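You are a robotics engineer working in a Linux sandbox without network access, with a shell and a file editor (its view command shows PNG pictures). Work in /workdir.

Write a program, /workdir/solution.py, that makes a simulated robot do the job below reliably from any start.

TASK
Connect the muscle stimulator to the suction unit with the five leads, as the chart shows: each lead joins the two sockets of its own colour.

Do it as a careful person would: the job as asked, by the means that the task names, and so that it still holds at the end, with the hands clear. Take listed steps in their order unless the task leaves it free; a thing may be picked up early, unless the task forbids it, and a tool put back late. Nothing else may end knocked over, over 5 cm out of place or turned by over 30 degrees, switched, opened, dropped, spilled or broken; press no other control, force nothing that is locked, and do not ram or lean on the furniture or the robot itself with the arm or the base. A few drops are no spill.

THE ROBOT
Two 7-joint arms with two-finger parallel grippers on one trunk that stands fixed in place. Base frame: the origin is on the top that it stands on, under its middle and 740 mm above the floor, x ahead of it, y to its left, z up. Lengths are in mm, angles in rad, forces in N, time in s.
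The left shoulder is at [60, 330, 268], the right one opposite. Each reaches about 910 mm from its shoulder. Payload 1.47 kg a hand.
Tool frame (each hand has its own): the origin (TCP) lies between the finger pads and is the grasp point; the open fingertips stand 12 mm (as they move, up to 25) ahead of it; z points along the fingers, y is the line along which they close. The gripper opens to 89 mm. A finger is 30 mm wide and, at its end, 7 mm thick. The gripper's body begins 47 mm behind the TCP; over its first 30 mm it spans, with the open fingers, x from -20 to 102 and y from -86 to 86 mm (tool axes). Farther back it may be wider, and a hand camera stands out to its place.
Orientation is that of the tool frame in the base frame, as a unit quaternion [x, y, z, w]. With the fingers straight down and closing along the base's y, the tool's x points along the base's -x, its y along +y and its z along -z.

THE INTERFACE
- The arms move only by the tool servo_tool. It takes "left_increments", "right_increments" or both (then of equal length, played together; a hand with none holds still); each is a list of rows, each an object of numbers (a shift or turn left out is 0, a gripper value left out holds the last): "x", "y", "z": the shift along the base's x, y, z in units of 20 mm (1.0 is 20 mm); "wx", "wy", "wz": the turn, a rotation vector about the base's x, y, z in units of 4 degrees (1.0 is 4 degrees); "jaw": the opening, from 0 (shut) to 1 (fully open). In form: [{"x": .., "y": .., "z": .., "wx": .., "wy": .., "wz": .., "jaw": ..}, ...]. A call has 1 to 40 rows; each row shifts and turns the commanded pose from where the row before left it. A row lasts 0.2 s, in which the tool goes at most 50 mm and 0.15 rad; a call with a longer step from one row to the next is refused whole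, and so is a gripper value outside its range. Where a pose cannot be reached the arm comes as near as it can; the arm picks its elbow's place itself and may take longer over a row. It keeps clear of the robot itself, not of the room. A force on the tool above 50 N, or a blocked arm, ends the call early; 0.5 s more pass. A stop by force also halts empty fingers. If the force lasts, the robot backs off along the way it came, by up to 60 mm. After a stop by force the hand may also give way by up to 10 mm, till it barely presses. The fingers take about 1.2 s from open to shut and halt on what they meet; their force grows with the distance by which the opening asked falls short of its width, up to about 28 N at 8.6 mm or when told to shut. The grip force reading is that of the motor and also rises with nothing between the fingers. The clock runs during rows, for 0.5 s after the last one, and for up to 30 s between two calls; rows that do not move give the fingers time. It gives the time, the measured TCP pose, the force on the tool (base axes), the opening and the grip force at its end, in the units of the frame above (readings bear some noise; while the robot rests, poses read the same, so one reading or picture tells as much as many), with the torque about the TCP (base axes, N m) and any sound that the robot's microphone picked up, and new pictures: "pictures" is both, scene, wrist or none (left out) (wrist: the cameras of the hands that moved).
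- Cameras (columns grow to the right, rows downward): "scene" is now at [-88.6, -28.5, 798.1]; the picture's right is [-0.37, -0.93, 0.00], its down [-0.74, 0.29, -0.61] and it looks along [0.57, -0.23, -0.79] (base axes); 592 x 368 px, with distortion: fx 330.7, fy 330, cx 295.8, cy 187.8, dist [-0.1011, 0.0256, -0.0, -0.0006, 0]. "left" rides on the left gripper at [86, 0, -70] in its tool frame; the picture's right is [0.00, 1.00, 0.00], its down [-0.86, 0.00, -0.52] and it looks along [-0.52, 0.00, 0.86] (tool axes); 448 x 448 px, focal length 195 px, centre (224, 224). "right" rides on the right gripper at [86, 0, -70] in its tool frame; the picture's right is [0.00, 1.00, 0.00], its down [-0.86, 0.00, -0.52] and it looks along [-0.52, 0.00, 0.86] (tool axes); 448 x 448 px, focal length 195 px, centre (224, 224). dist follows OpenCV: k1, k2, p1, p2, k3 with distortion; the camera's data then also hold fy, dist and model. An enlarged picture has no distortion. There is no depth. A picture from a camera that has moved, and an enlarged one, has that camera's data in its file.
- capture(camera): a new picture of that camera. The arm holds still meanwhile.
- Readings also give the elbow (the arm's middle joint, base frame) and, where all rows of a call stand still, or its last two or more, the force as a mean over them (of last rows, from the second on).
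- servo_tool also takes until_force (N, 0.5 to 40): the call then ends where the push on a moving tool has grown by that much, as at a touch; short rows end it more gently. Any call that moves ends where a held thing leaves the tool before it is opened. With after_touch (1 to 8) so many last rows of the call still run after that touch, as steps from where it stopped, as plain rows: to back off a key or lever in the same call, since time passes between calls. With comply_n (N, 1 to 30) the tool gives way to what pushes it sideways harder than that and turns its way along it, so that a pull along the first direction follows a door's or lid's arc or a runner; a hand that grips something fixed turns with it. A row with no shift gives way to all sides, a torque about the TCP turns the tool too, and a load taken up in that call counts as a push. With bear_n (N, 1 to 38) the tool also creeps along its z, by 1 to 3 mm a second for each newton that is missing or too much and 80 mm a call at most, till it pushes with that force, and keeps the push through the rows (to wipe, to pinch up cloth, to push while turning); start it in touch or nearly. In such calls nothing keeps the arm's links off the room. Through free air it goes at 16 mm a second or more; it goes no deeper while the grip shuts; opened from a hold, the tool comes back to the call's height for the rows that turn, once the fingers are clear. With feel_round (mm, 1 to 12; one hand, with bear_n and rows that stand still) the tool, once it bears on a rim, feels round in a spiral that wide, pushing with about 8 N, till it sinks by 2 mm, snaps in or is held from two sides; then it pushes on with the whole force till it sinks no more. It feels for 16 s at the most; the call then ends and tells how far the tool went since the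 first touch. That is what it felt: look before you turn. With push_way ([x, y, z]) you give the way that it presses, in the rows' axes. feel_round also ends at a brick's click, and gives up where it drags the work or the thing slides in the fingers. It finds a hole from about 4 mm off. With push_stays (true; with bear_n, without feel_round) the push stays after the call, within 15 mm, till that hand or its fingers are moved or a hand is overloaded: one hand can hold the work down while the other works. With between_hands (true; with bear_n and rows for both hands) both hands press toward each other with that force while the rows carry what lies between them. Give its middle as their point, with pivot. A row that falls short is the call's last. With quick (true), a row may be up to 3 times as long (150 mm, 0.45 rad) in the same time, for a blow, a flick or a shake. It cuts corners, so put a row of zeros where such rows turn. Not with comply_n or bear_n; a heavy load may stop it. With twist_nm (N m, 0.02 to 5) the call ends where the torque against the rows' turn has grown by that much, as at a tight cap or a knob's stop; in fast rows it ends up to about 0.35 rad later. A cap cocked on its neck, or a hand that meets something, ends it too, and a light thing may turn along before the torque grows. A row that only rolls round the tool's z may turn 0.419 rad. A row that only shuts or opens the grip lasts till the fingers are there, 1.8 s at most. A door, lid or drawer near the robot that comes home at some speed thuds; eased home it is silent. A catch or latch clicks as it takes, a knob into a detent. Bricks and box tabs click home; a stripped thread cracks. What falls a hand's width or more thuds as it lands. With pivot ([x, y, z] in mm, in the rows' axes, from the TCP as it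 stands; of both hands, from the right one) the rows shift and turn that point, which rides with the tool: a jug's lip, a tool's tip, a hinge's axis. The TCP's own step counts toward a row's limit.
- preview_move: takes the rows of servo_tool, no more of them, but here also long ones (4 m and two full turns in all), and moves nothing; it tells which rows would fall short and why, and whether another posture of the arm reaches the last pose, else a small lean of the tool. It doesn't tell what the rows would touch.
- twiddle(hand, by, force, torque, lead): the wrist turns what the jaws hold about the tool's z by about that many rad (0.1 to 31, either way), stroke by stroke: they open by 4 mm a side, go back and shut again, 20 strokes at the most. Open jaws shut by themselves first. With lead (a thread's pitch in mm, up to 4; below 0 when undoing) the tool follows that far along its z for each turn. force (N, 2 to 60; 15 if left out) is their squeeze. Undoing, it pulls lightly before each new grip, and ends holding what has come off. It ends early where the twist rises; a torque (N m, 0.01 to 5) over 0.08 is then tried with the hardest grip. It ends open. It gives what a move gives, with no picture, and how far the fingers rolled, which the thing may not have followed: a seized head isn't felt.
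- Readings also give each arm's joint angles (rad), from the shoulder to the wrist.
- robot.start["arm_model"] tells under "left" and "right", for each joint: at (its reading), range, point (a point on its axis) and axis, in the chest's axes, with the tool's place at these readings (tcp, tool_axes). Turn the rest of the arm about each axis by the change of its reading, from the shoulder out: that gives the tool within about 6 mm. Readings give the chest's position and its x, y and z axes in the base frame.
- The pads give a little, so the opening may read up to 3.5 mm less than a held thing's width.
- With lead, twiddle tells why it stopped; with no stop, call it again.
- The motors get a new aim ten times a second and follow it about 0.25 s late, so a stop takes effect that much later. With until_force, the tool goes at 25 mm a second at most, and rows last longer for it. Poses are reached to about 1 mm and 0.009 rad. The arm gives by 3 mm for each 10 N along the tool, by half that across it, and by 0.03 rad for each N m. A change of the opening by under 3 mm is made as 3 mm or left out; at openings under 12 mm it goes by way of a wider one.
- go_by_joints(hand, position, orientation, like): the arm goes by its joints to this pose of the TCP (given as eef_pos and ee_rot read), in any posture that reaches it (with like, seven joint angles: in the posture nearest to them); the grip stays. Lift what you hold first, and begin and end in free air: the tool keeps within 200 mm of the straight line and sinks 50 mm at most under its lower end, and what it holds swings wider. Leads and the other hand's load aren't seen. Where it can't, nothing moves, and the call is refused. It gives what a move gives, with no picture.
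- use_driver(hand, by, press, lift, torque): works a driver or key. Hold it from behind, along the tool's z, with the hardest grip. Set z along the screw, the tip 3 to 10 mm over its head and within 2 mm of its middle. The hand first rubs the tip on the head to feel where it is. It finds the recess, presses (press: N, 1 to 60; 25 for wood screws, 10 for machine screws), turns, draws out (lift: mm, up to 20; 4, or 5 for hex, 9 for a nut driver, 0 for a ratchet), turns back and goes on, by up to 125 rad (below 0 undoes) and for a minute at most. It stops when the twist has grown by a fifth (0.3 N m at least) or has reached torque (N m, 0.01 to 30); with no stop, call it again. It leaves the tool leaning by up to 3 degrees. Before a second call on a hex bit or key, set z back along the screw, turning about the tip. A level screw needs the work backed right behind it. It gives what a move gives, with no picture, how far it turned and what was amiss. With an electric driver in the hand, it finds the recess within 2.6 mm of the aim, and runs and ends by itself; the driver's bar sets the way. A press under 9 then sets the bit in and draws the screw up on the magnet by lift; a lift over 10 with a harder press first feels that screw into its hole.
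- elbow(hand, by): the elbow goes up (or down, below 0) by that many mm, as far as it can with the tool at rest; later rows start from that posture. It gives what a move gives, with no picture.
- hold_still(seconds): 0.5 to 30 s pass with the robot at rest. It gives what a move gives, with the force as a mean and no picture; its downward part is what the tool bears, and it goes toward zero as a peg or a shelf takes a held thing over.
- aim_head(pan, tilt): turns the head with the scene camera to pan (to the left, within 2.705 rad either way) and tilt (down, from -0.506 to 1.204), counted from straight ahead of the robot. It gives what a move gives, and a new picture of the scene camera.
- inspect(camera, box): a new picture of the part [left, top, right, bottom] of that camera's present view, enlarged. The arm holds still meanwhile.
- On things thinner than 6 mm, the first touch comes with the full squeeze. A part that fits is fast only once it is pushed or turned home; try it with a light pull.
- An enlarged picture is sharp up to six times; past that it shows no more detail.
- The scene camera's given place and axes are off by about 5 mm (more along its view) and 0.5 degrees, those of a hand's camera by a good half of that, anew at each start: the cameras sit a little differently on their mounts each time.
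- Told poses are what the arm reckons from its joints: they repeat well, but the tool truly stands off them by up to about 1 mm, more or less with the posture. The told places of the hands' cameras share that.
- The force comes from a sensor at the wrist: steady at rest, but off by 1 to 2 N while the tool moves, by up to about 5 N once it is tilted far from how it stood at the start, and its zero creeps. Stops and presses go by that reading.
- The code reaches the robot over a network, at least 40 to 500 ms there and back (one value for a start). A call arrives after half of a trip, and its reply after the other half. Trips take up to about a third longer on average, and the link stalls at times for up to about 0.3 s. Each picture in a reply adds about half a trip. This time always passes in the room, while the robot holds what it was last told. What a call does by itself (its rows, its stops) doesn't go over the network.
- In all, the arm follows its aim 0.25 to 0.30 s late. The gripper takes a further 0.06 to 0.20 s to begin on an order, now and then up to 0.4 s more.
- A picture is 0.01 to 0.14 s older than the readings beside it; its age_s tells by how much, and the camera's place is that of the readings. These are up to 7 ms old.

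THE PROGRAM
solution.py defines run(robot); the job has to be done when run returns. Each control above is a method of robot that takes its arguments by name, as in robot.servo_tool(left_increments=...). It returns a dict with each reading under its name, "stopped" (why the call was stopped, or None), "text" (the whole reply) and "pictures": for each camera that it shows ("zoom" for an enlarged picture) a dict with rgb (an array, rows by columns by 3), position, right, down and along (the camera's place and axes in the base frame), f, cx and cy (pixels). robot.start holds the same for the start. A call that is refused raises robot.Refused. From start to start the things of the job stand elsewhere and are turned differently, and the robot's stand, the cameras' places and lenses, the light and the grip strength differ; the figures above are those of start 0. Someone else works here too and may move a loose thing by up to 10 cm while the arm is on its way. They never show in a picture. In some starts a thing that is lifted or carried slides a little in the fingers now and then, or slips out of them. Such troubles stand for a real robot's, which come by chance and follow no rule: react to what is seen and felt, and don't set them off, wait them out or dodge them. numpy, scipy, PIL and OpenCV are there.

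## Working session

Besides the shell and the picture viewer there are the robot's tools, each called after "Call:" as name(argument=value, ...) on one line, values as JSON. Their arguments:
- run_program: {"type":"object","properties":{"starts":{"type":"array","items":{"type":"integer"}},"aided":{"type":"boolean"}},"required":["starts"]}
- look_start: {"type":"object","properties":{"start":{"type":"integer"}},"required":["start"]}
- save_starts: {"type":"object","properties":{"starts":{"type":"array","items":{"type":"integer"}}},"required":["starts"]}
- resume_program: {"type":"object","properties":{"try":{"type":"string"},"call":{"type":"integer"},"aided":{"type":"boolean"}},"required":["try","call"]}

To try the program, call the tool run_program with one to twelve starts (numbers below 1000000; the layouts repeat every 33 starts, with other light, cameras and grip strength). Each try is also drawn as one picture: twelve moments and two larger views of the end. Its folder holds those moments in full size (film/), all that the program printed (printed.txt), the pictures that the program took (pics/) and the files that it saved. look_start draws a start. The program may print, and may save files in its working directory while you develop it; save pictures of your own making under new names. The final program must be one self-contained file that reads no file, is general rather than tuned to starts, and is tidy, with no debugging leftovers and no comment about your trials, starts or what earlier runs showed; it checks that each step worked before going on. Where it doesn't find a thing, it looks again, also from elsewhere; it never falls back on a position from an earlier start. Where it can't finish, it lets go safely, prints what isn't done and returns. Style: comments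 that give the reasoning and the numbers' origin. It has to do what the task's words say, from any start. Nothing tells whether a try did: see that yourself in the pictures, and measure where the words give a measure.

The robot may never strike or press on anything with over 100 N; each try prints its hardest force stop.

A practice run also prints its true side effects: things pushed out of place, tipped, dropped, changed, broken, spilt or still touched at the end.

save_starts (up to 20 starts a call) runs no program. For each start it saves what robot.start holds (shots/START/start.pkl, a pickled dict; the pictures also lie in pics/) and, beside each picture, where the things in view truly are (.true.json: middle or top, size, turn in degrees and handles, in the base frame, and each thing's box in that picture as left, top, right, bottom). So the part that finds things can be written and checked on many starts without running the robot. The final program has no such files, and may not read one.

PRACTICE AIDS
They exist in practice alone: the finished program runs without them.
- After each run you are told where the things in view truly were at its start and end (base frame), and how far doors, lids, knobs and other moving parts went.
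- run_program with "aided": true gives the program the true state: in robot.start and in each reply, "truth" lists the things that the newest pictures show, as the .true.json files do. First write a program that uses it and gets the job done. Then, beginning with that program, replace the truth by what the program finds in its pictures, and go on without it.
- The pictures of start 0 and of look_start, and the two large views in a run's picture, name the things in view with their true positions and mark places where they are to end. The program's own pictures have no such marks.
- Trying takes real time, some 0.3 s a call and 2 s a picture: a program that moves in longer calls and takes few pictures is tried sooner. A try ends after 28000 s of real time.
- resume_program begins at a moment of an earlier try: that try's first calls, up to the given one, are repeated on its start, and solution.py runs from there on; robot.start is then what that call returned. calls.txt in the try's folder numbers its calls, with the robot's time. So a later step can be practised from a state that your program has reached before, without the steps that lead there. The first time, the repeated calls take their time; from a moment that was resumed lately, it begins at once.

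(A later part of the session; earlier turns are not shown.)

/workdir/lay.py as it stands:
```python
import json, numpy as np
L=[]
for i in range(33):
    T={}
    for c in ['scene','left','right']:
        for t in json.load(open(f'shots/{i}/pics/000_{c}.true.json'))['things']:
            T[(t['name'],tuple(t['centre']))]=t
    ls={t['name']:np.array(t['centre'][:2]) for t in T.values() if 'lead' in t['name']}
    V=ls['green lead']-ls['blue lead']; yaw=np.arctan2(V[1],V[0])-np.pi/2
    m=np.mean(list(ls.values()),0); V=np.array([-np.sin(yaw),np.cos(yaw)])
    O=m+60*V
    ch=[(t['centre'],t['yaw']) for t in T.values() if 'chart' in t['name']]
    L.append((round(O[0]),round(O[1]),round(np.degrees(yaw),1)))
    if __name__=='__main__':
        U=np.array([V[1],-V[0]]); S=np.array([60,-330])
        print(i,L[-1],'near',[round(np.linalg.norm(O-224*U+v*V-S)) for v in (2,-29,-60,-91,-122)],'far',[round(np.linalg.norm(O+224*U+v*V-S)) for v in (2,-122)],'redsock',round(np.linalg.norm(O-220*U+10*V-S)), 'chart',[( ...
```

```bash
cd /workdir && sed -n 780,1130p solution.py
```

```text
        return None

    def pose_at_socket(self, unit, socket, distance):
        """The pose with the pads' leading edges on either side of a socket's axis, at that distance from the front."""
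        for tilt in np.arange(0, 36, 5) * DEG:
            edge = Grip(np.array([-FINGER_HALF, 0, FINGER_TIP - 10]), tilt)
            pose = self.seat_pose(unit, socket, Grip(edge.centre + (distance - BODY_HALF) * edge.axis, tilt))
            if pose:
                return pose
        raise Trouble("a plug can't be reached in its socket")

    def square_grasp(self, plug, unit, colour, others):
        """A grasp with which the plug can be plugged in, holding at least a third of its body; or None."""
        for tilt, roll in grasp_leans(0, 10, roll_cost=2):
            for bare in (4, 11) if tilt < 12 * DEG else (3,):  # a tilted pad bites with its leading corner only
                pose = straddle(plug, tilt, roll, bare, JAW_PLUG)
                grip = Grip((plug.centre - pose.p) @ pose.R, tilt)
                if (bite(pose, plug) > 9 and self.can_grasp(pose, JAW_PLUG, others)
                        and self.fits(pose.moved((CARRY_Z - plug.centre[2]) * UP))
                        and self.seat_pose(unit, unit.socket(colour), grip)):
                    return pose
        return None

    def loose_grasp(self, plug, cable, others):
        """A pose and an opening that are good enough to shift the plug, or two Nones.

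        Best is its body with little roll, next its cable, last its body with the hand leaning far over.
        """
        body = [plug.shifted(forward) for forward in (0, 10, -10)]
        choices = [(place, JAW_PLUG, others, 0, 10) for place in body]
        choices += [(piece, JAW_CABLE, others + [plug], 15, 8) for piece in cable[1:]]
        choices += [(place, JAW_PLUG, others, 0, 26) for place in body]
        for place, opening, obstacles, least_tilt, most_roll in choices:
            for tilt, roll in grasp_leans(least_tilt, most_roll, roll_cost=6):
                pose = straddle(place, tilt, roll, -8, opening)
                if self.can_grasp(pose, opening, obstacles):
                    return pose, opening
        return None, None

    def free_spot(self, view, plug, colour):
        """A spot on the board to shift a plug to: the gripper's half width off the unit, and clear of other leads."""
        unit = min(self.units, key=lambda unit: unit.clearance(plug.centre[None]))
        ahead, aside = (k.ravel() for k in np.meshgrid(np.arange(-28, 27, 2.0), np.arange(-32, 33, 2.0)))
        patch = np.outer(ahead, level(plug.heading)) + np.outer(aside, level(plug.heading + 90 * DEG))
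        weights = np.interp(abs(aside), [18, 33], [1, 0])  # the pads come down within 18 mm of the plug's axis

        def cost(spot):
            samples = [np.nan_to_num(view.sample(c, spot + patch), nan=1) for c in range(5) if c != colour]
            taken = sum(sample > 0.5 + min(np.median(sample), 0.4) for sample in samples)  # even shade is no lead
            # Short shifts are best, above all along the lead, which they drag or kink; under 20 mm nothing is gained.
            shift = spot - plug.centre
            return (np.average(taken, weights=weights) + 1e-3 * np.linalg.norm(shift) + 2e-3 * abs(shift @ unit.along)
                    + (np.linalg.norm(shift) < 20))

        return min((unit.at(self.outward(unit) * out, -distance, plug.centre[2])
                    for out in range(50, 106, 7) for distance in range(66, 150, 4)), key=cost)

    def route(self, grip, unit, colour):
        """The way of a plug that was just pinched: up, out to where the hand can turn to face the unit, along it,
        and in to 35 mm short of its seat. A tilted hand ends a little lower, so that the socket shows over the plug."""
        start, seat = self.right.pose, self.seat_pose(unit, unit.socket(colour), grip)
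        if seat is None:
            raise Trouble(f"the {COLOURS[colour]} socket is out of reach")
        centre, goal = start.at(grip.centre), unit.offset(colour)
        right, depth = (centre - unit.middle) @ unit.along, (centre - unit.middle) @ unit.inward

        def facing(right, depth):
            pose = Pose(np.zeros(3), unit.heading, grip.tilt).placing(grip.centre, unit.at(right, depth, CARRY_Z))
            return self.right.within_reach(pose)

        return [start.moved((CARRY_Z - centre[2]) * UP),
                facing(right + np.clip(goal - right, -40, 40), min(depth, -85)),
                facing(goal, -90),
                seat.moved(-35 * unit.inward).backed(-30 * grip.tilt)]

    # ---- the left hand

    def hold(self, unit, colour):
        """Presses a unit down with the shut left fingers: behind its knobs and, as far as the arm reaches, in line
        with the socket, so that the push doesn't turn it. The hand leans back by 20 degrees, away from the other."""
        def touching(short, tilt):
            pose = Pose(np.zeros(3), unit.place[2], tilt, -20 * DEG)
            pose = pose.placing((0, 0, FINGER_TIP), unit.at(unit.offset(colour) - short, KNOBS_TO + 14, UNIT_TOP))
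            return pose.moved((UNIT_TOP - fingertips(pose, 0)[:, 2].min()) * UP)

        poses = (touching(short, tilt * DEG) for short in range(0, 90, 10) for tilt in range(0, 25, 2))
        pose = next(filter(self.left.reaches, poses), None)
        if pose is None:
            raise Trouble("the left hand can't reach the unit")
        self.holding = True
        self.left.go(pose.backed(220), pose.backed(12), jaw=0)  # at 220 mm back the fingers pass over the chart
        if self.left.move(pose.backed(-8), step=1.0, until_force=5) or abs(self.left.pose.p[2] - pose.p[2]) > 6:
            raise Trouble("the left hand does not meet the unit's top")
        self.left.play([{}] * 8, bear_n=HOLD_FORCE, push_way=[0, 0, -1], push_stays=True)

    def lift_left(self):
        if self.holding:
            self.holding = False
            self.left.move(self.left.pose.backed(220))

    # ---- the right hand

    def has_plug(self):
        return -3.5 < self.right.width - 2 * BODY_R < 3  # the pads give by up to 3.5 mm

    def pinch(self, pose, opening, square):
        """Lowers the fingers to a grasp and shuts them. A square grasp stops just short of the board, so that the
        hand stays unstrained; a loose one feels for the board, as it needs all the depth that it can get."""
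        self.failed_grasps.append(pose.at([0, 0, FINGER_TIP]))
        self.right.go(pose.moved((2 * BODY_R + 5) * UP), tolerance=1.2, jaw=opening)
        self.right.move(pose.moved((0.8 if square else -2) * UP), step=2.5, until_force=6)
        # Upright pads still reach below a plug's middle when they stand on a cable; tilted ones don't.
        if self.right.pose.p[2] - pose.p[2] > (4.5 if pose.tilt < 12 * DEG else 3):
            raise Trouble("the fingers met something on the way down")
        if not square:  # the upper finger of a rolled hand sinks as it shuts
            self.right.move(self.right.pose.moved(-3 * abs(pose.roll) * UP), jaw=0)
        self.right.grip(0)
        if not (self.has_plug() if opening == JAW_PLUG else 1 < self.right.width < 10):
            raise Trouble("the fingers did not shut on the lead")
        self.failed_grasps.clear()

    def lift(self, pose):
        """Lifts what is pinched, and goes on gently if the hand is stopped as it leaves the board."""
        if not self.right.move(pose, step=15):
            self.right.go(pose, step=5, until_force=15)

    def release(self):
        """Opens the right hand just enough to clear a plug, and takes both hands away."""
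        self.right.grip(JAW_PLUG + 2)
        self.right.move(self.right.pose.backed(50))
        self.lift_left()

    def shift_aside(self, view, plug, colour, cable, others):
        """Lifts a hemmed-in plug over its neighbours and lays it down with room round it; returns its new place.

        It stops early where the lead comes taut.
        """
        pose, opening = self.loose_grasp(plug, cable, others)
        if pose is None:
            self.failed_grasps.clear()
            raise Trouble(f"the {COLOURS[colour]} plug lies where the fingers can't get at it")
        shift = self.free_spot(view, plug, colour) - plug.centre
        self.pinch(pose, opening, square=False)
        lifted = self.right.pose.moved(26 * UP)
        self.lift(lifted)
        self.right.move(self.right.within_reach(lifted.moved(shift)), step=8, until_force=6)
        self.right.move(self.right.pose.moved(-24 * UP), step=5, until_force=6)
        moved = (self.right.pose.p - lifted.p) * [1, 1, 0]
        self.release()
        return plug._replace(centre=plug.centre + moved)

    def make_way(self, view, unit, colour):
        """Finds the plug for a socket and, where need be, shifts it till it can be taken squarely.

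        Returns the plug and that grasp.
        """
        plug, view = self.search(view, unit, colour)
        for _ in range(3):
            plug, cable, others = self.look_closely(plug, unit, colour)
            pose = self.square_grasp(plug, unit, colour, others)
            if pose:
                return plug, pose
            plug = self.shift_aside(view, plug, colour, cable, others)
        raise Trouble(f"the {COLOURS[colour]} plug can't be taken squarely")

    def push(self, seat, probing):
        """Pushes toward the seat pose till the plug snaps, and eases off. If probing, it also ends at a wall.

        Under load the arm gives by many mm, and sideways too. So it goes in steps of a few N, each of which brings
        the measured pose back onto the socket's axis.
        """
        arm = self.right
        start, zero = arm.pose, arm.force
        way = np.r_[level(seat.heading), 0, 0, 0]
        ordered, drift, felt = np.zeros(6), np.zeros(6), []
        for _ in range(25):
            error, load = between(arm.pose, seat), np.r_[arm.force - zero, 0, 0, 0]
            force, depth = -load @ way, PIN - error @ way
            if force > 2:  # above the sensor's error
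                felt.append((force, depth))
            # In the hole the force grows over some 5 mm; against the panel it grows on the spot.
            at_front = probing and (not felt or depth - felt[0][1] < 0.6)
            blocked = at_front and force > 11 and force - felt[0][0] > 4
            if arm.snapped or blocked or force > PUSH_LIMIT or depth > PIN + 4:
                break
            # mm of command for each N: what the arm has given so far, and a little for the plug's own travel.
            give = (ordered - between(start, arm.pose)) @ way / force + 0.15 if force > 3 else 0.6
            newtons = 3.5 if at_front and depth > -2 else 5
            error += 0.1 * load  # yield a little to a socket that steers the pin
            error -= (error @ way) * way
            drift += 0.4 * error  # the sideways give that the next step will bring again
            order = error + drift + np.clip(newtons * give, 1, 5) * way
            if not arm.play([row(order), {}]):
                return Push(depth, PUSH_LIMIT, False)
            ordered += order
        arm.play(3 * [row((between(start, arm.pose) - ordered) / 3)] + [{}])
        return Push(depth, max(felt, default=[0])[0], blocked)

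    def insert(self, grip, unit, colour):
        """Lines the held plug up with its socket and pushes it in, as far as the pinch bears. Returns the socket."""
        self.hold(unit, colour)
        view = self.look_at(unit.socket(colour) - 18 * unit.inward, 130)
        grip = self.grip_in(view, colour, grip)
        socket, score = unit.socket_in(view, colour)
        seat = self.seat_pose(unit, socket, grip)
        if score < 0.4 or seat is None:
            raise Trouble(f"the {COLOURS[colour]} plug can't be lined up with its socket")
        misses = []
        for offset in places_to_try(unit, misses):
            aim = seat.moved(offset)
            self.right.go(aim.moved(-(PIN + 6) * unit.inward), tolerance=1.0)
            pushed = self.push(aim, probing=True)
            if self.right.snapped or (pushed.force > FIRM_PUSH and not pushed.blocked):
                return socket
            self.right.move(self.right.pose.moved(-(pushed.depth + 6) * unit.inward))
            if not pushed.blocked:
                break
            misses.append((offset, pushed.depth))
        raise Trouble(f"the {COLOURS[colour]} plug's pin missed the hole")

    def bring(self, view, unit, colour):
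        """Takes the plug for a socket there and inserts it; if that fails, it is laid back. Returns the socket."""
        plug, pose = self.make_way(view, unit, colour)
        self.pinch(pose, JAW_PLUG, square=True)
        taken = self.right.pose
        grip = Grip((plug.centre - taken.p) @ taken.R * [1, 0, 1], taken.tilt)  # the jaws have centred it
        route = self.route(grip, unit, colour)
        try:
            self.lift(route[0])
            self.right.go(*route[1:], step=25)
            return self.insert(grip, unit, colour)
        except self.setbacks:
            if self.has_plug():
                reached = np.argmin([np.linalg.norm(self.right.pose.p - waypoint.p) for waypoint in route])
                self.right.move(*route[reached::-1], step=25)
                self.right.move(taken, step=4, until_force=4)
            raise

    def retake(self, unit, colour):
        """Grips a plug that sits in its socket without having snapped, which straightens it. Returns the socket."""
        self.hold(unit, colour)
        pose = self.pose_at_socket(unit, unit.socket(colour), 10)
        self.right.go(pose.moved(60 * UP), pose.moved(30 * UP), jaw=34)  # as wide as the plugs next to it allow
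        self.right.go(pose, step=4, until_force=8)
        self.right.grip(0)
        return unit.socket(colour)

    def press_home(self, unit, socket):
        """Pushes a plug that is too stiff for the pinch from behind, with the fingers nearly shut round its cable.

        Pushing a little higher and lower frees one that has cocked.
        """
        seat = self.pose_at_socket(unit, socket, 2 * BODY_HALF)
        self.right.grip(JAW_PLUG)
        self.right.go(self.right.pose.moved(-25 * unit.inward), seat.moved(-PIN * unit.inward), step=10, tolerance=1.5)
        self.right.grip(2 * CABLE_R + 2)
        for higher in (0, 3, -3):
            if self.right.snapped or self.push(seat.moved(higher * UP), probing=False).force < FIRM_PUSH:
                return

    # ---- the whole

    def plug_in(self, unit, colour):
        view = self.read_panel(unit)
        if unit.is_home(colour):
            return
        self.right.snapped = False
        socket = self.retake(unit, colour) if colour in unit.occupied else self.bring(view, unit, colour)
        unit.snapped.discard(colour)
        if not self.right.snapped:
            self.press_home(unit, socket)
        if not self.right.snapped:
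            raise Trouble(f"the {COLOURS[colour]} plug did not snap home")
        unit.snapped.add(colour)
        unit.occupied.add(colour)
        self.release()

    def lay_out(self, unit, colour):
        self.make_way(self.read_panel(unit), unit, colour)

    def plan(self):
        """The steps, as (method, unit, colour).

        The lead that lies farthest from the units goes first, which clears the board for those close to them; these
        are shifted out while both their ends are still free. The two outermost sockets come last, as their plugs
        would overhang the loose ones.
        """
        first, second = self.units
        view = self.read_panel(first)
        distances = {colour: min(((first.middle - plug.centre) @ first.inward
                                  for plug in self.plugs_in(view, colour, view.eye, 300)), default=0)
                     for colour in first.colours}
        outermost = [(second, second.colours[-1]), (first, first.colours[0])]
        steps = []
        for colour in sorted(distances, key=distances.get, reverse=True):
            if distances[colour] < 50:  # too close for the gripper's body
                steps.append((self.lay_out, second, colour))
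            steps += [(self.plug_in, unit, colour) for unit in self.units if (unit, colour) not in outermost]
        return steps + [(self.plug_in, unit, colour) for unit, colour in outermost]

    def attempt(self, step, unit, colour):
        """Does a step, beginning anew with a fresh look up to three times if it doesn't work out."""
        self.failed_grasps.clear()
        for _ in range(4):
            try:
                step(unit, colour)
                return
            except self.setbacks as trouble:
                print(f"Setback: {trouble}.")
                self.release()
                self.right.rise(140)

    def wire(self):
        """Does all steps, checks both panels, and comes back up to twice to the sockets whose plug is not home."""
        self.left.rise(400)
        self.left.swing(Pose(np.array([400.0, 300, 400]), 45 * DEG))  # waiting, high up on its own side
        self.units = self.survey()
        steps = self.plan()
        plugs = [(step, unit, colour) for step, unit, colour in steps if step == self.plug_in]
        for _ in range(3):
            for step in steps:
                self.attempt(*step)
            for unit in self.units[::-1]:
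                self.read_panel(unit)
            steps = [(step, unit, colour) for step, unit, colour in plugs if not unit.is_home(colour)]
            if not steps:
                return

    def withdraw(self):
        self.lift_left()
        self.right.rise(200)

    def report(self):
        missing = [f"{COLOURS[colour]} at the {side} unit" for side, unit in zip(("left", "right"), self.units)
                   for colour in unit.colours if not unit.is_home(colour)]
        if missing or not self.units:
            print("Not plugged in:", ", ".join(missing) or "all five leads")
        else:
            print("All ten plugs are home.")


def run(robot):
    job = Job(robot)
    try:
        job.wire()
    except job.setbacks as trouble:
        print(f"Stopping: {trouble}.")
    job.withdraw()
    job.report()
```

Call:
run_program(starts=[999,1002,1006,1007,1008,1010,1012,1014,1016,1021,1019,1004])

```text
start 999: the program ran to its end; ended at 675 s after 341 calls; force stops 0; side effects: none; picture: runs/032_start999/film.png
truly, at the start (base frame, mm): red lead middle [475.0, -307.0, 13.0]; red plug middle [251.0, -357.0, 17.0], turned 103.0 degrees; red plug middle [698.0, -257.0, 17.0], turned 104.0 degrees; yellow lead middle [461.0, -247.0, 13.0]; yellow plug middle [238.0, -297.0, 17.0], turned 103.0 degrees; yellow plug middle [684.0, -197.0, 17.0], turned -78.0 degrees; blue lead middle [482.0, -338.0, 13.0]; blue plug middle [258.0, -387.0, 17.0], turned 105.0 degrees; blue plug middle [705.0, -288.0, 17.0], turned -78.0 degrees; green lead middle [454.0, -216.0, 13.0]; green plug middle [231.0, -266.0, 17.0], turned 103.0 degrees; green plug middle [678.0, -167.0, 17.0], turned -78.0 degrees; black lead middle [467.0, -277.0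, 13.0]; black plug middle [245.0, -327.0, 17.0], turned 106.0 degrees; black plug middle [691.0, -227.0, 17.0], turned -78.0 degrees; wiring chart middle [349.0, 88.0, 133.0], turned 13.0 degrees
truly, at the end (base frame, mm): red lead middle [415.0, -305.0, 33.0]; red plug middle [242.0, -250.0, 50.0], turned 22.0 degrees; red plug middle [539.0, -184.0, 50.0], turned -158.0 degrees; yellow lead middle [436.0, -304.0, 28.0]; yellow plug middle [284.0, -240.0, 50.0], turned 125.0 degrees; yellow plug middle [497.0, -193.0, 50.0], turned 10.0 degrees; blue lead middle [492.0, -287.0, 27.0]; blue plug middle [328.0, -231.0, 50.0], turned 21.0 degrees; green lead middle [483.0, -283.0, 27.0]; green plug middle [370.0, -222.0, 50.0], turned 19.0 degrees; green plug middle [582.0, -174.0, 50.0], turned 13.0 degrees; black lead middle [545.0, -284.0, 30.0]; black plug middle [414.0, -213.0, 50.0], turned 169.0 degrees; black plug middle [668.0, -155.0, 50.0], turned 12.0 degrees; muscle stimulator middle [313.0, -163.0, 59.0], turned 12.0 degrees; electrotherapy board middle [459.0, -223.0, 5.0], turned 13.0 degrees
All ten plugs are home.

start 1002: the program ran to its end; ended at 547 s after 341 calls; force stops 0; side effects: none; picture: runs/032_start1002/film.png
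truly, at the start (base frame, mm): red lead middle [503.0, -304.0, 13.0]; red plug middle [281.0, -359.0, 17.0], turned 104.0 degrees; red plug middle [726.0, -249.0, 17.0], turned 105.0 degrees; yellow lead middle [488.0, -244.0, 13.0]; yellow plug middle [267.0, -299.0, 17.0], turned 104.0 degrees; yellow plug middle [711.0, -188.0, 17.0], turned -77.0 degrees; blue lead middle [511.0, -334.0, 13.0]; blue plug middle [289.0, -389.0, 17.0], turned -81.0 degrees; blue plug middle [733.0, -279.0, 17.0], turned -77.0 degrees; green lead middle [481.0, -213.0, 13.0]; green plug middle [259.0, -268.0, 17.0], turned 104.0 degrees; green plug middle [703.0, -159.0, 17.0], turned -76.0 degrees; black lead middle [495.0, -273.0, 13.0]; black plug middle [274.0, -329.0, 17.0], turned -107.0 degrees; black plug middle [718.0, -219.0, 17.0], turned -78.0 degrees; wiring chart middle [419.0, 86.0, 133.0], turned 5.0 degrees
truly, at the end (base frame, mm): red lead middle [442.0, -303.0, 33.0]; red plug middle [269.0, -251.0, 50.0], turned 16.0 degrees; red plug middle [563.0, -178.0, 50.0], turned -112.0 degrees; yellow lead middle [463.0, -299.0, 28.0]; yellow plug middle [311.0, -241.0, 50.0], turned 164.0 degrees; yellow plug middle [521.0, -188.0, 50.0], turned 14.0 degrees; blue lead middle [520.0, -282.0, 28.0]; blue plug middle [354.0, -230.0, 50.0], turned 172.0 degrees; green lead middle [511.0, -280.0, 27.0]; green plug middle [396.0, -219.0, 50.0], turned 110.0 degrees; green plug middle [607.0, -167.0, 50.0], turned 15.0 degrees; black lead middle [572.0, -277.0, 30.0]; black plug middle [439.0, -210.0, 50.0], turned 170.0 degrees; muscle stimulator middle [337.0, -162.0, 59.0], turned 14.0 degrees; electrotherapy board middle [485.0, -218.0, 5.0], turned 14.0 degrees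; wiring chart middle [419.0, 86.0, 133.0], turned 5.0 degrees
All ten plugs are home.

start 1006: the program ran to its end; ended at 532 s after 341 calls; force stops 0; side effects: none; picture: runs/032_start1006/film.png
truly, at the start (base frame, mm): red lead middle [502.0, -279.0, 13.0]; red plug middle [276.0, -311.0, 17.0], turned 99.0 degrees; red plug middle [729.0, -247.0, 17.0], turned 99.0 degrees; yellow lead middle [493.0, -218.0, 13.0]; yellow plug middle [267.0, -249.0, 17.0], turned 98.0 degrees; yellow plug middle [720.0, -186.0, 17.0], turned -83.0 degrees; blue lead middle [507.0, -310.0, 13.0]; blue plug middle [280.0, -341.0, 17.0], turned 100.0 degrees; blue plug middle [733.0, -278.0, 17.0], turned -83.0 degrees; green lead middle [489.0, -187.0, 13.0]; green plug middle [263.0, -219.0, 17.0], turned 98.0 degrees; green plug middle [716.0, -155.0, 17.0], turned -82.0 degrees; black lead middle [497.0, -248.0, 13.0]; black plug middle [271.0, -280.0, 17.0], turned 102.0 degrees; black plug middle [725.0, -216.0, 17.0], turned -83.0 degrees; suction unit middle [606.0, -81.0, 59.0], turned 8.0 degrees
truly, at the end (base frame, mm): red lead middle [442.0, -271.0, 33.0]; red plug middle [275.0, -201.0, 50.0], turned 12.0 degrees; red plug middle [576.0, -159.0, 50.0], turned -5.0 degrees; yellow lead middle [461.0, -270.0, 28.0]; yellow plug middle [318.0, -195.0, 50.0], turned -178.0 degrees; yellow plug middle [533.0, -166.0, 50.0], turned 6.0 degrees; blue lead middle [523.0, -258.0, 28.0]; blue plug middle [362.0, -190.0, 50.0], turned 166.0 degrees; blue plug middle [663.0, -147.0, 50.0], turned 4.0 degrees; green lead middle [515.0, -254.0, 27.0]; green plug middle [405.0, -183.0, 50.0], turned 14.0 degrees; green plug middle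 [620.0, -153.0, 50.0], turned 11.0 degrees; black lead middle [575.0, -259.0, 30.0]; black plug middle [449.0, -177.0, 50.0], turned 172.0 degrees; black plug middle [706.0, -141.0, 50.0], turned 7.0 degrees; muscle stimulator middle [352.0, -120.0, 59.0], turned 8.0 degrees
All ten plugs are home.

start 1007: the program ran to its end; ended at 617 s after 340 calls; force stops 0; side effects: none; picture: runs/032_start1007/film.png
truly, at the start (base frame, mm): red lead middle [496.0, -282.0, 13.0]; red plug middle [275.0, -341.0, 17.0], turned 105.0 degrees; red plug middle [718.0, -223.0, 17.0], turned 106.0 degrees; yellow lead middle [480.0, -222.0, 13.0]; yellow plug middle [259.0, -281.0, 17.0], turned 105.0 degrees; yellow plug middle [702.0, -163.0, 17.0], turned -76.0 degrees; blue lead middle [505.0, -312.0, 13.0]; blue plug middle [283.0, -371.0, 17.0], turned -80.0 degrees; blue plug middle [726.0, -253.0, 17.0], turned -76.0 degrees; green lead middle [473.0, -192.0, 13.0]; green plug middle [252.0, -251.0, 17.0], turned 105.0 degrees; green plug middle [694.0, -134.0, 17.0], turned -75.0 degrees; black lead middle [488.0, -252.0, 13.0]; black plug middle [267.0, -311.0, 17.0], turned -106.0 degrees; black plug middle [710.0, -193.0, 17.0], turned -77.0 degrees; wiring chart middle [448.0, 103.0, 133.0], turned 11.0 degrees
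truly, at the end (base frame, mm): red lead middle [437.0, -280.0, 34.0]; red plug middle [261.0, -234.0, 50.0], turned 15.0 degrees; red plug middle [555.0, -156.0, 50.0], turned 4.0 degrees; yellow lead middle [465.0, -275.0, 29.0]; yellow plug middle [304.0, -223.0, 50.0], turned 162.0 degrees; yellow plug middle [514.0, -168.0, 50.0], turned 15.0 degrees; blue lead middle [510.0, -262.0, 30.0]; blue plug middle [347.0, -211.0, 50.0], turned 40.0 degrees; blue plug middle [640.0, -134.0, 50.0], turned 12.0 degrees; green lead middle [502.0, -264.0, 28.0]; green plug middle [389.0, -200.0, 50.0], turned 17.0 degrees; green plug middle [598.0, -144.0, 50.0], turned 15.0 degrees; black lead middle [566.0, -255.0, 29.0]; black plug middle [431.0, -189.0, 50.0], turned -180.0 degrees; black plug middle [683.0, -122.0, 50.0], turned 13.0 degrees; muscle stimulator middle [329.0, -144.0, 59.0], turned 15.0 degrees
All ten plugs are home.

start 1008: the program ran to its end; ended at 525 s after 336 calls; force stops 0; side effects: none; picture: runs/032_start1008/film.png
truly, at the start (base frame, mm): red lead middle [475.0, -354.0, 13.0]; red plug middle [246.0, -365.0, 17.0], turned 93.0 degrees; red plug middle [703.0, -343.0, 17.0], turned 94.0 degrees; yellow lead middle [471.0, -292.0, 13.0]; yellow plug middle [243.0, -303.0, 17.0], turned 93.0 degrees; yellow plug middle [700.0, -282.0, 17.0], turned -88.0 degrees; blue lead middle [476.0, -386.0, 13.0]; blue plug middle [247.0, -396.0, 17.0], turned 95.0 degrees; blue plug middle [705.0, -374.0, 17.0], turned -88.0 degrees; green lead middle [470.0, -261.0, 13.0]; green plug middle [242.0, -272.0, 17.0], turned 93.0 degrees; green plug middle [699.0, -251.0, 17.0], turned -88.0 degrees; black lead middle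 [473.0, -323.0, 13.0]; black plug middle [245.0, -334.0, 17.0], turned 96.0 degrees; black plug middle [702.0, -313.0, 17.0], turned -88.0 degrees; wiring chart middle [477.0, 33.0, 133.0], turned 1.0 degrees
truly, at the end (base frame, mm): red lead middle [416.0, -340.0, 33.0]; red plug middle [255.0, -256.0, 50.0], turned 27.0 degrees; red plug middle [559.0, -242.0, 50.0], turned -169.0 degrees; yellow lead middle [434.0, -344.0, 28.0]; yellow plug middle [298.0, -254.0, 50.0], turned 171.0 degrees; yellow plug middle [515.0, -244.0, 50.0], turned 0.0 degrees; blue lead middle [495.0, -336.0, 29.0]; blue plug middle [343.0, -252.0, 50.0], turned 93.0 degrees; blue plug middle [646.0, -238.0, 50.0], turned -5.0 degrees; green lead middle [486.0, -334.0, 27.0]; green plug middle [386.0, -250.0, 50.0], turned 18.0 degrees; green plug middle [603.0, -240.0, 50.0], turned 3.0 degrees; black lead middle [548.0, -342.0, 30.0]; black plug middle [431.0, -249.0, 50.0], turned 16.0 degrees; black plug middle [690.0, -237.0, 50.0], turned 1.0 degrees; muscle stimulator middle [340.0, -182.0, 59.0], turned 3.0 degrees
All ten plugs are home.

start 1010: the program ran to its end; ended at 560 s after 343 calls; force stops 0; side effects: none; picture: runs/032_start1010/film.png
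truly, at the start (base frame, mm): red lead middle [502.0, -309.0, 13.0]; red plug middle [274.0, -327.0, 17.0], turned 95.0 degrees; red plug middle [730.0, -290.0, 17.0], turned 96.0 degrees; yellow lead middle [496.0, -247.0, 13.0]; yellow plug middle [269.0, -266.0, 17.0], turned 95.0 degrees; yellow plug middle [725.0, -229.0, 17.0], turned -86.0 degrees; blue lead middle [504.0, -340.0, 13.0]; blue plug middle [276.0, -358.0, 17.0], turned 97.0 degrees; blue plug middle [732.0, -321.0, 17.0], turned -86.0 degrees; green lead middle [494.0, -216.0, 13.0]; green plug middle [266.0, -235.0, 17.0], turned 95.0 degrees; green plug middle [722.0, -198.0, 17.0], turned -86.0 degrees; black lead middle [498.0, -277.0, 13.0]; black plug middle [271.0, -296.0, 17.0], turned 98.0 degrees; black plug middle [727.0, -260.0, 17.0], turned -86.0 degrees; wiring chart middle [486.0, 78.0, 133.0], turned 2.0 degrees
truly, at the end (base frame, mm): red lead middle [443.0, -297.0, 34.0]; red plug middle [279.0, -218.0, 50.0], turned 9.0 degrees; red plug middle [582.0, -194.0, 50.0], turned -169.0 degrees; yellow lead middle [461.0, -300.0, 28.0]; yellow plug middle [323.0, -214.0, 50.0], turned 171.0 degrees; yellow plug middle [539.0, -197.0, 50.0], turned 4.0 degrees; blue lead middle [521.0, -290.0, 29.0]; blue plug middle [367.0, -211.0, 50.0], turned 70.0 degrees; blue plug middle [670.0, -187.0, 50.0], turned 2.0 degrees; green lead middle [513.0, -289.0, 27.0]; green plug middle [411.0, -207.0, 50.0], turned 11.0 degrees; green plug middle [627.0, -190.0, 50.0], turned 6.0 degrees; black lead middle [576.0, -293.0, 31.0]; black plug middle [455.0, -204.0, 50.0], turned 9.0 degrees; black plug middle [714.0, -183.0, 50.0], turned 4.0 degrees; muscle stimulator middle [362.0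, -142.0, 59.0], turned 4.0 degrees
All ten plugs are home.

start 1012: the program ran to its end; ended at 565 s after 346 calls; force stops 0; side effects: none; picture: runs/032_start1012/film.png
truly, at the start (base frame, mm): red lead middle [479.0, -308.0, 13.0]; red plug middle [254.0, -350.0, 17.0], turned 101.0 degrees; red plug middle [704.0, -267.0, 17.0], turned 102.0 degrees; yellow lead middle [468.0, -248.0, 13.0]; yellow plug middle [243.0, -289.0, 17.0], turned 101.0 degrees; yellow plug middle [693.0, -206.0, 17.0], turned -81.0 degrees; blue lead middle [485.0, -339.0, 13.0]; blue plug middle [260.0, -381.0, 17.0], turned 103.0 degrees; blue plug middle [710.0, -297.0, 17.0], turned -80.0 degrees; green lead middle [462.0, -217.0, 13.0]; green plug middle [237.0, -259.0, 17.0], turned 101.0 degrees; green plug middle [687.0, -175.0, 17.0], turned -80.0 degrees; black lead middle [473.0, -277.0, 13.0]; black plug middle [249.0, -320.0, 17.0], turned 104.0 degrees; black plug middle [699.0, -236.0, 17.0], turned -80.0 degrees; wiring chart middle [434.0, 87.0, 133.0], turned 22.0 degrees
truly, at the end (base frame, mm): red lead middle [422.0, -299.0, 33.0]; red plug middle [248.0, -241.0, 50.0], turned 13.0 degrees; red plug middle [547.0, -186.0, 50.0], turned -113.0 degrees; yellow lead middle [446.0, -296.0, 29.0]; yellow plug middle [291.0, -234.0, 50.0], turned 28.0 degrees; yellow plug middle [504.0, -194.0, 50.0], turned 10.0 degrees; blue lead middle [493.0, -287.0, 30.0]; blue plug middle [335.0, -226.0, 50.0], turned 113.0 degrees; blue plug middle [634.0, -170.0, 50.0], turned 6.0 degrees; green lead middle [481.0, -285.0, 28.0]; green plug middle [377.0, -219.0, 50.0], turned 10.0 degrees; green plug middle [591.0, -178.0, 50.0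], turned 11.0 degrees; black lead middle [550.0, -286.0, 30.0]; black plug middle [421.0, -211.0, 50.0], turned 25.0 degrees; black plug middle [677.0, -162.0, 50.0], turned 10.0 degrees; muscle stimulator middle [322.0, -157.0, 59.0], turned 10.0 degrees
All ten plugs are home.

start 1014: the program ran to its end; ended at 530 s after 343 calls; force stops 0; side effects: none; picture: runs/032_start1014/film.png
truly, at the start (base frame, mm): red lead middle [482.0, -277.0, 13.0]; red plug middle [259.0, -327.0, 17.0], turned 103.0 degrees; red plug middle [705.0, -227.0, 17.0], turned 103.0 degrees; yellow lead middle [468.0, -217.0, 13.0]; yellow plug middle [246.0, -267.0, 17.0], turned 103.0 degrees; yellow plug middle [692.0, -166.0, 17.0], turned -78.0 degrees; blue lead middle [490.0, -308.0, 13.0]; blue plug middle [266.0, -357.0, 17.0], turned -82.0 degrees; blue plug middle [712.0, -257.0, 17.0], turned -78.0 degrees; green lead middle [462.0, -186.0, 13.0]; green plug middle [239.0, -237.0, 17.0], turned 103.0 degrees; green plug middle [685.0, -136.0, 17.0], turned -78.0 degrees; black lead middle [475.0, -246.0, 13.0]; black plug middle [252.0, -297.0, 17.0], turned -109.0 degrees; black plug middle [699.0, -196.0, 17.0], turned -79.0 degrees; wiring chart middle [410.0, 104.0, 133.0], turned 13.0 degrees
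truly, at the end (base frame, mm): red lead middle [421.0, -274.0, 33.0]; red plug middle [249.0, -219.0, 50.0], turned -87.0 degrees; red plug middle [546.0, -153.0, 50.0], turned -30.0 degrees; yellow lead middle [440.0, -274.0, 27.0]; yellow plug middle [291.0, -209.0, 50.0], turned -178.0 degrees; yellow plug middle [503.0, -162.0, 50.0], turned 12.0 degrees; blue lead middle [500.0, -255.0, 28.0]; blue plug middle [335.0, -199.0, 50.0], turned -177.0 degrees; blue plug middle [631.0, -133.0, 50.0], turned 7.0 degrees; green lead middle [492.0, -255.0, 26.0]; green plug middle [377.0, -190.0, 50.0], turned -175.0 degrees; green plug middle [589.0, -142.0, 50.0], turned 13.0 degrees; black lead middle [552.0, -252.0, 30.0]; black plug middle [420.0, -181.0, 50.0], turned 153.0 degrees; black plug middle [674.0, -123.0, 50.0], turned 12.0 degrees; muscle stimulator middle [319.0, -132.0, 59.0], turned 13.0 degrees
All ten plugs are home.

start 1016: the program ran to its end; ended at 706 s after 398 calls; force stops 1, the hardest at 53 N; side effects: none; picture: runs/032_start1016/film.png
truly, at the start (base frame, mm): red lead middle [503.0, -341.0, 13.0]; red plug middle [276.0, -371.0, 17.0], turned 98.0 degrees; red plug middle [730.0, -310.0, 17.0], turned 98.0 degrees; yellow lead middle [494.0, -280.0, 13.0]; yellow plug middle [268.0, -309.0, 17.0], turned 98.0 degrees; yellow plug middle [721.0, -249.0, 17.0], turned -83.0 degrees; blue lead middle [507.0, -372.0, 13.0]; blue plug middle [280.0, -401.0, 17.0], turned -87.0 degrees; blue plug middle [734.0, -341.0, 17.0], turned -83.0 degrees; green lead middle [491.0, -248.0, 13.0]; green plug middle [264.0, -279.0, 17.0], turned 98.0 degrees; green plug middle [717.0, -219.0, 17.0], turned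 -83.0 degrees; black lead middle [498.0, -309.0, 13.0]; black plug middle [272.0, -340.0, 17.0], turned -114.0 degrees; black plug middle [726.0, -280.0, 17.0], turned -84.0 degrees; muscle stimulator middle [350.0, -178.0, 59.0], turned 8.0 degrees
truly, at the end (base frame, mm): red lead middle [444.0, -333.0, 33.0]; red plug middle [278.0, -262.0, 50.0], turned 10.0 degrees; red plug middle [578.0, -222.0, 50.0], turned -112.0 degrees; yellow lead middle [465.0, -334.0, 28.0]; yellow plug middle [321.0, -255.0, 50.0], turned 47.0 degrees; yellow plug middle [535.0, -228.0, 50.0], turned 3.0 degrees; blue lead middle [521.0, -321.0, 27.0]; blue plug middle [365.0, -249.0, 50.0], turned 79.0 degrees; green lead middle [511.0, -318.0, 26.0]; green plug middle [408.0, -243.0, 50.0], turned 140.0 degrees; green plug middle [622.0, -217.0, 50.0], turned 8.0 degrees; black lead middle [574.0, -320.0, 30.0]; black plug middle [452.0, -237.0, 50.0], turned 17.0 degrees; muscle stimulator middle [355.0, -180.0, 59.0], turned 8.0 degrees; electrotherapy board middle [495.0, -254.0, 5.0], turned 7.0 degrees; wiring chart middle [452.0, 27.0, 133.0], turned 6.0 degrees
Setback: the black plug did not snap home.
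All ten plugs are home.

start 1021: the program ran to its end; ended at 563 s after 343 calls; force stops 0; side effects: none; picture: runs/032_start1021/film.png
truly, at the start (base frame, mm): red lead middle [482.0, -257.0, 13.0]; red plug middle [256.0, -290.0, 17.0], turned 99.0 degrees; red plug middle [708.0, -224.0, 17.0], turned 99.0 degrees; yellow lead middle [473.0, -196.0, 13.0]; yellow plug middle [247.0, -229.0, 17.0], turned 99.0 degrees; yellow plug middle [699.0, -163.0, 17.0], turned -83.0 degrees; blue lead middle [487.0, -288.0, 13.0]; blue plug middle [260.0, -321.0, 17.0], turned -86.0 degrees; blue plug middle [713.0, -255.0, 17.0], turned -83.0 degrees; green lead middle [469.0, -165.0, 13.0]; green plug middle [242.0, -198.0, 17.0], turned 99.0 degrees; green plug middle [695.0, -133.0, 17.0], turned -82.0 degrees; black lead middle [477.0, -226.0, 13.0]; black plug middle [251.0, -260.0, 17.0], turned -113.0 degrees; black plug middle [704.0, -194.0, 17.0], turned -83.0 degrees; wiring chart middle [482.0, 123.0, 133.0], turned 3.0 degrees
truly, at the end (base frame, mm): red lead middle [421.0, -249.0, 32.0]; red plug middle [254.0, -181.0, 50.0], turned 11.0 degrees; red plug middle [555.0, -137.0, 50.0], turned -127.0 degrees; yellow lead middle [440.0, -249.0, 28.0]; yellow plug middle [298.0, -174.0, 50.0], turned 176.0 degrees; yellow plug middle [512.0, -143.0, 50.0], turned 7.0 degrees; blue lead middle [504.0, -235.0, 26.0]; blue plug middle [342.0, -168.0, 49.0], turned 47.0 degrees; blue plug middle [642.0, -125.0, 50.0], turned 3.0 degrees; green lead middle [501.0, -243.0, 30.0]; green plug middle [385.0, -162.0, 50.0], turned 9.0 degrees; green plug middle [599.0, -131.0, 50.0], turned 9.0 degrees; black lead middle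 [556.0, -237.0, 31.0]; black plug middle [429.0, -155.0, 50.0], turned 65.0 degrees; black plug middle [686.0, -118.0, 50.0], turned 8.0 degrees; muscle stimulator middle [332.0, -99.0, 59.0], turned 8.0 degrees
All ten plugs are home.

start 1019: the program ran to its end; ended at 45 s after 34 calls; force stops 0; side effects: none; picture: runs/032_start1019/film.png
truly, at the start (base frame, mm): red lead middle [635.0, -368.0, 13.0]; red plug middle [448.0, -499.0, 17.0], turned 126.0 degrees; red plug middle [823.0, -236.0, 17.0], turned 126.0 degrees; yellow lead middle [600.0, -317.0, 13.0]; yellow plug middle [413.0, -448.0, 17.0], turned 125.0 degrees; blue lead middle [654.0, -393.0, 13.0]; blue plug middle [466.0, -524.0, 17.0], turned -59.0 degrees; blue plug middle [841.0, -262.0, 17.0], turned -56.0 degrees; green lead middle [582.0, -291.0, 13.0]; green plug middle [395.0, -423.0, 17.0], turned 125.0 degrees; black lead middle [617.0, -342.0, 13.0]; black plug middle [430.0, -474.0, 17.0], turned -86.0 degrees; black plug middle [805.0, -211.0, 17.0], turned -56.0 degrees; wiring chart middle [387.0, -21.0, 133.0], turned 15.0 degrees; muscle stimulator middle [425.0, -294.0, 59.0], turned 35.0 degrees; suction unit middle [638.0, -145.0, 59.0], turned 35.0 degrees
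truly, at the end (base frame, mm): red lead middle [635.0, -368.0, 13.0]; red plug middle [448.0, -499.0, 17.0], turned 126.0 degrees; red plug middle [823.0, -236.0, 17.0], turned 126.0 degrees; yellow lead middle [600.0, -317.0, 13.0]; yellow plug middle [413.0, -448.0, 17.0], turned 125.0 degrees; yellow plug middle [787.0, -186.0, 17.0], turned -56.0 degrees; blue lead middle [654.0, -393.0, 13.0]; blue plug middle [466.0, -524.0, 17.0], turned -59.0 degrees; blue plug middle [841.0, -262.0, 17.0], turned -56.0 degrees; green lead middle [582.0, -291.0, 13.0]; green plug middle [395.0, -423.0, 17.0], turned 125.0 degrees; green plug middle [770.0, -160.0, 17.0], turned -55.0 degrees; black lead middle [617.0, -342.0, 13.0]; black plug middle [430.0, -474.0, 17.0], turned -86.0 degrees; black plug middle [805.0, -211.0, 17.0], turned -56.0 degrees; muscle stimulator middle [425.0, -294.0, 59.0], turned 35.0 degrees
Stopping: the two socket panels were not found.
Not plugged in: all five leads

start 1004: the program ran to its end; ended at 710 s after 344 calls; force stops 0; side effects: none; picture: runs/032_start1004/film.png
truly, at the start (base frame, mm): red lead middle [403.0, -396.0, 13.0]; red plug middle [177.0, -359.0, 17.0], turned 81.0 degrees; red plug middle [629.0, -434.0, 17.0], turned 82.0 degrees; yellow lead middle [413.0, -335.0, 13.0]; yellow plug middle [188.0, -297.0, 17.0], turned 81.0 degrees; yellow plug middle [639.0, -373.0, 17.0], turned -101.0 degrees; blue lead middle [398.0, -427.0, 13.0]; blue plug middle [172.0, -389.0, 17.0], turned 83.0 degrees; blue plug middle [624.0, -464.0, 17.0], turned -100.0 degrees; green lead middle [418.0, -304.0, 13.0]; green plug middle [193.0, -267.0, 17.0], turned 81.0 degrees; green plug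 middle [644.0, -342.0, 17.0], turned -100.0 degrees; black lead middle [408.0, -365.0, 13.0]; black plug middle [182.0, -328.0, 17.0], turned 84.0 degrees; black plug middle [634.0, -403.0, 17.0], turned -100.0 degrees; wiring chart middle [482.0, -30.0, 133.0], turned -8.0 degrees
truly, at the end (base frame, mm): red lead middle [354.0, -368.0, 33.0]; red plug middle [211.0, -254.0, 50.0], turned -4.0 degrees; red plug middle [511.0, -305.0, 50.0], turned -166.0 degrees; yellow lead middle [378.0, -374.0, 28.0]; yellow plug middle [254.0, -263.0, 50.0], turned 165.0 degrees; yellow plug middle [469.0, -299.0, 50.0], turned -11.0 degrees; blue lead middle [428.0, -381.0, 30.0]; blue plug middle [298.0, -269.0, 50.0], turned 165.0 degrees; blue plug middle [598.0, -320.0, 50.0], turned -16.0 degrees; green lead middle [412.0, -377.0, 28.0]; green plug middle [341.0, -277.0, 50.0], turned -6.0 degrees; green plug middle [555.0, -313.0, 50.0], turned -9.0 degrees; black lead middle [479.0, -399.0, 30.0]; black plug middle [384.0, -285.0, 50.0], turned 65.0 degrees; black plug middle [641.0, -327.0, 50.0], turned -10.0 degrees; muscle stimulator middle [310.0, -201.0, 59.0], turned -10.0 degrees
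All ten plugs are home.
```

```bash
cd /workdir && cat runs/032_start1019/calls.txt | cut -c1-260; ls runs/032_start1019/pics; cat dev/audit.py | head -60; ls dev
```

```text
1 1.5 s servo_tool
2 3.8 s go_by_joints
3 5.6 s servo_tool
4 6.8 s servo_tool
5 9.3 s go_by_joints
6 10.3 s servo_tool
7 10.6 s inspect
8 12.7 s servo_tool
9 13.0 s inspect
10 15.7 s servo_tool
11 15.9 s inspect
12 18.4 s servo_tool
13 20.5 s go_by_joints
14 22.3 s servo_tool
15 22.6 s inspect
16 24.4 s servo_tool
17 26.5 s go_by_joints
18 27.5 s servo_tool
19 27.8 s inspect
20 29.9 s servo_tool
21 30.2 s inspect
22 31.6 s servo_tool
23 33.5 s go_by_joints
24 34.5 s servo_tool
25 34.8 s inspect
26 36.5 s servo_tool
27 36.8 s inspect
28 38.1 s servo_tool
29 39.7 s go_by_joints
30 40.7 s servo_tool
31 41.0 s inspect
32 42.8 s servo_tool
33 43.1 s inspect
34 44.5 s servo_tool
000_left.json
000_left.png
000_right.json
000_right.png
000_scene.json
000_scene.png
008_zoom.json
008_zoom.png
011_zoom.json
011_zoom.png
014_zoom.json
014_zoom.png
019_zoom.json
019_zoom.png
024_zoom.json
024_zoom.png
026_zoom.json
026_zoom.png
031_zoom.json
031_zoom.png
033_zoom.json
033_zoom.png
038_zoom.json
038_zoom.png
040_zoom.json
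040_zoom.png
"""Kinematic dry run over all layouts: reports rows that leave the reach model or come near a unit."""
import sys; sys.path.insert(0,'/workdir')
import pickle, time, inspect as ins, collections
import src; src.trace=lambda *a:None
from src import *
from lay import L
np.set_printoptions(precision=0,suppress=True,linewidth=200)
lanes={2:2,1:-29,4:-60,0:-91,3:-122}
def wrist(arm,pose):
    out = (pose.p - arm.shoulder) @ pose.R - [0, 0, 247]
    turn = np.clip(wrap(np.arctan2(-out[1], -out[0])), 9 * DEG, None)
    return np.linalg.norm(out + 76 * level(turn))
class Fake:
    class Refused(Exception): pass
    def __init__(s,i):
        s.start=pickle.load(open(f'shots/{i}/start.pkl','rb')); s.r=dict(s.start); s.bad=collections.OrderedDict(); s.name=''
    def put(s,side,p,R):
        s.r=dict(s.r); s.r[side+'_eef_pos']=p; s.r[side+'_ee_rot']=R.as_quat(); s.r['stopped']=None
    def go_by_joints(s,hand,position,orientation,like):
        s.put(hand,np.array(position),Rotation.from_quat(orientation)); return s.r
    def servo_tool(s,left_increments=None,right_increments=None,**o):
        side='left' if left_increments else 'right'; arm=getattr(s.job,side)
        who=[f.function for f in ins.stack(0)[1:8] if f.function not in ('play','move','go','lift','rise')][0]
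        for r in left_increments or right_increments:
            g=lambda ks:np.array([r.get(k,0) for k in ks])
            s.put(side,s.r[side+'_eef_pos']+20*g('xyz'),Rotation.from_rotvec(4*DEG*g(['wx','wy','wz']))*Rotation.from_quat(s.r[side+'_ee_rot']))
            if 'jaw' in r: s.r[side+'_width']=max(r['jaw']*89,14)
            arm.reply=s.r; pose=arm.pose
            if not arm.reaches(pose):
                d=wrist(arm,pose); s.bad.setdefault((s.name,who,side[0]),[]).append(round(d))
            if side=='right' and who not in ('release','push','insert'):
                c=min(u.clearance(pose.at(gripper_points(18))) for u in s.job.units)
                if c<0: s.bad.setdefault((s.name,who,'HIT'),[]).append(round(c))
            if side=='left' and o.get('until_force') and fingertips(pose,0)[:,2].min()<94: s.r['stopped']='touch'; break
        return s.r
class Dry(Job):
    def look(s,box): return None
    def read_panel(s,unit): s.overview(unit,30*s.outward(unit))
    def search(s,view,unit,colour): s.key=(unit,colour); return s.P[s.key],None
    def plugs_in(s,view,colour,middle,reach): return [p for (u,c),p in s.P.items() if c==colour and np.linalg.norm((p.centre-middle)[:2])<reach]
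    def free_spot(s,view,plug,colour):
        spot=plug.centre-(45 if s.key[0] is s.units[0] else 32)*s.units[0].inward; s.P[s.key]=plug._replace(centre=spot); return spot
    def grip_in(s,view,colour,grip): s.P.pop(s.key); return grip
    def push(s,seat,probing):
        s.right.move(seat); s.right.snapped=True; return Push(9,15,False)
src.follow_cable=lambda *a:[]
Unit.socket_in=lambda s,v,c:(s.socket(c),1)
for i,(x,y,yaw) in enumerate(L):
    if sys.argv[1:] and str(i) not in sys.argv[1:]: continue
    R=Fake(i); R.job=job=Dry(R)
    a=yaw*DEG; O=np.array([x,y,0.]); U,V=level(a),level(a+90*DEG)
    job.units=near,far=[Unit(np.r_[(O+s*130*U+35.5*V)[:2],a],c) for s,c in ((-1,[0,1,3,2,4]),(1,[1,0,2,3,4]))]
    order=[(near,3),(far,3),(far,0),(near,4),(near,1),(far,1),(near,2),(far,2),(far,4),(near,0)]
    job.P={(u,c):Plug(O+job.outward(u)*228*U+lanes[c]*V+17*UP, wrap(a+(np.pi if u is near else 0)),1) for u,c in order}
    for k,d in (((far,3),15),((far,4),15),((near,0),-20)): job.P[k]=job.P[k]._replace(heading=job.P[k].heading+d*DEG,centre=job.P[k].centre-15*job.outward(k[0])*U)
    job.left.swing(Pose(np.array([400.0, 300, 400]), 45 * DEG))
    for unit,c in order:
        R.name='nf'[unit is far]+'RYGBK'[c]
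        try:
            if (unit,c)==(near,2): R.name='lay'; job.lay_out(far,2); R.name='nG'
audit.py
ba.pkl
brief.sh
collect12.py
debug_tail.py
e1.py
e2.py
e20.py
e21.py
e22.py
e23.py
e24.py
e3.py
exp_head.py
pc.py
rp.py
src_v1.py
src_v2.py
src_v3.py
src_v4.py
src_v5.py
src_v6.py
st.py
t1.py
t10.py
t11.py
t12.py
t13.py
t14.py
t15.py
t16.py
t17.py
t18.py
t19.py
t2.py
t20.py
t3.py
t4.py
t5.py
t6.py
t7.py
t8.py
t9.py
vis.py
```

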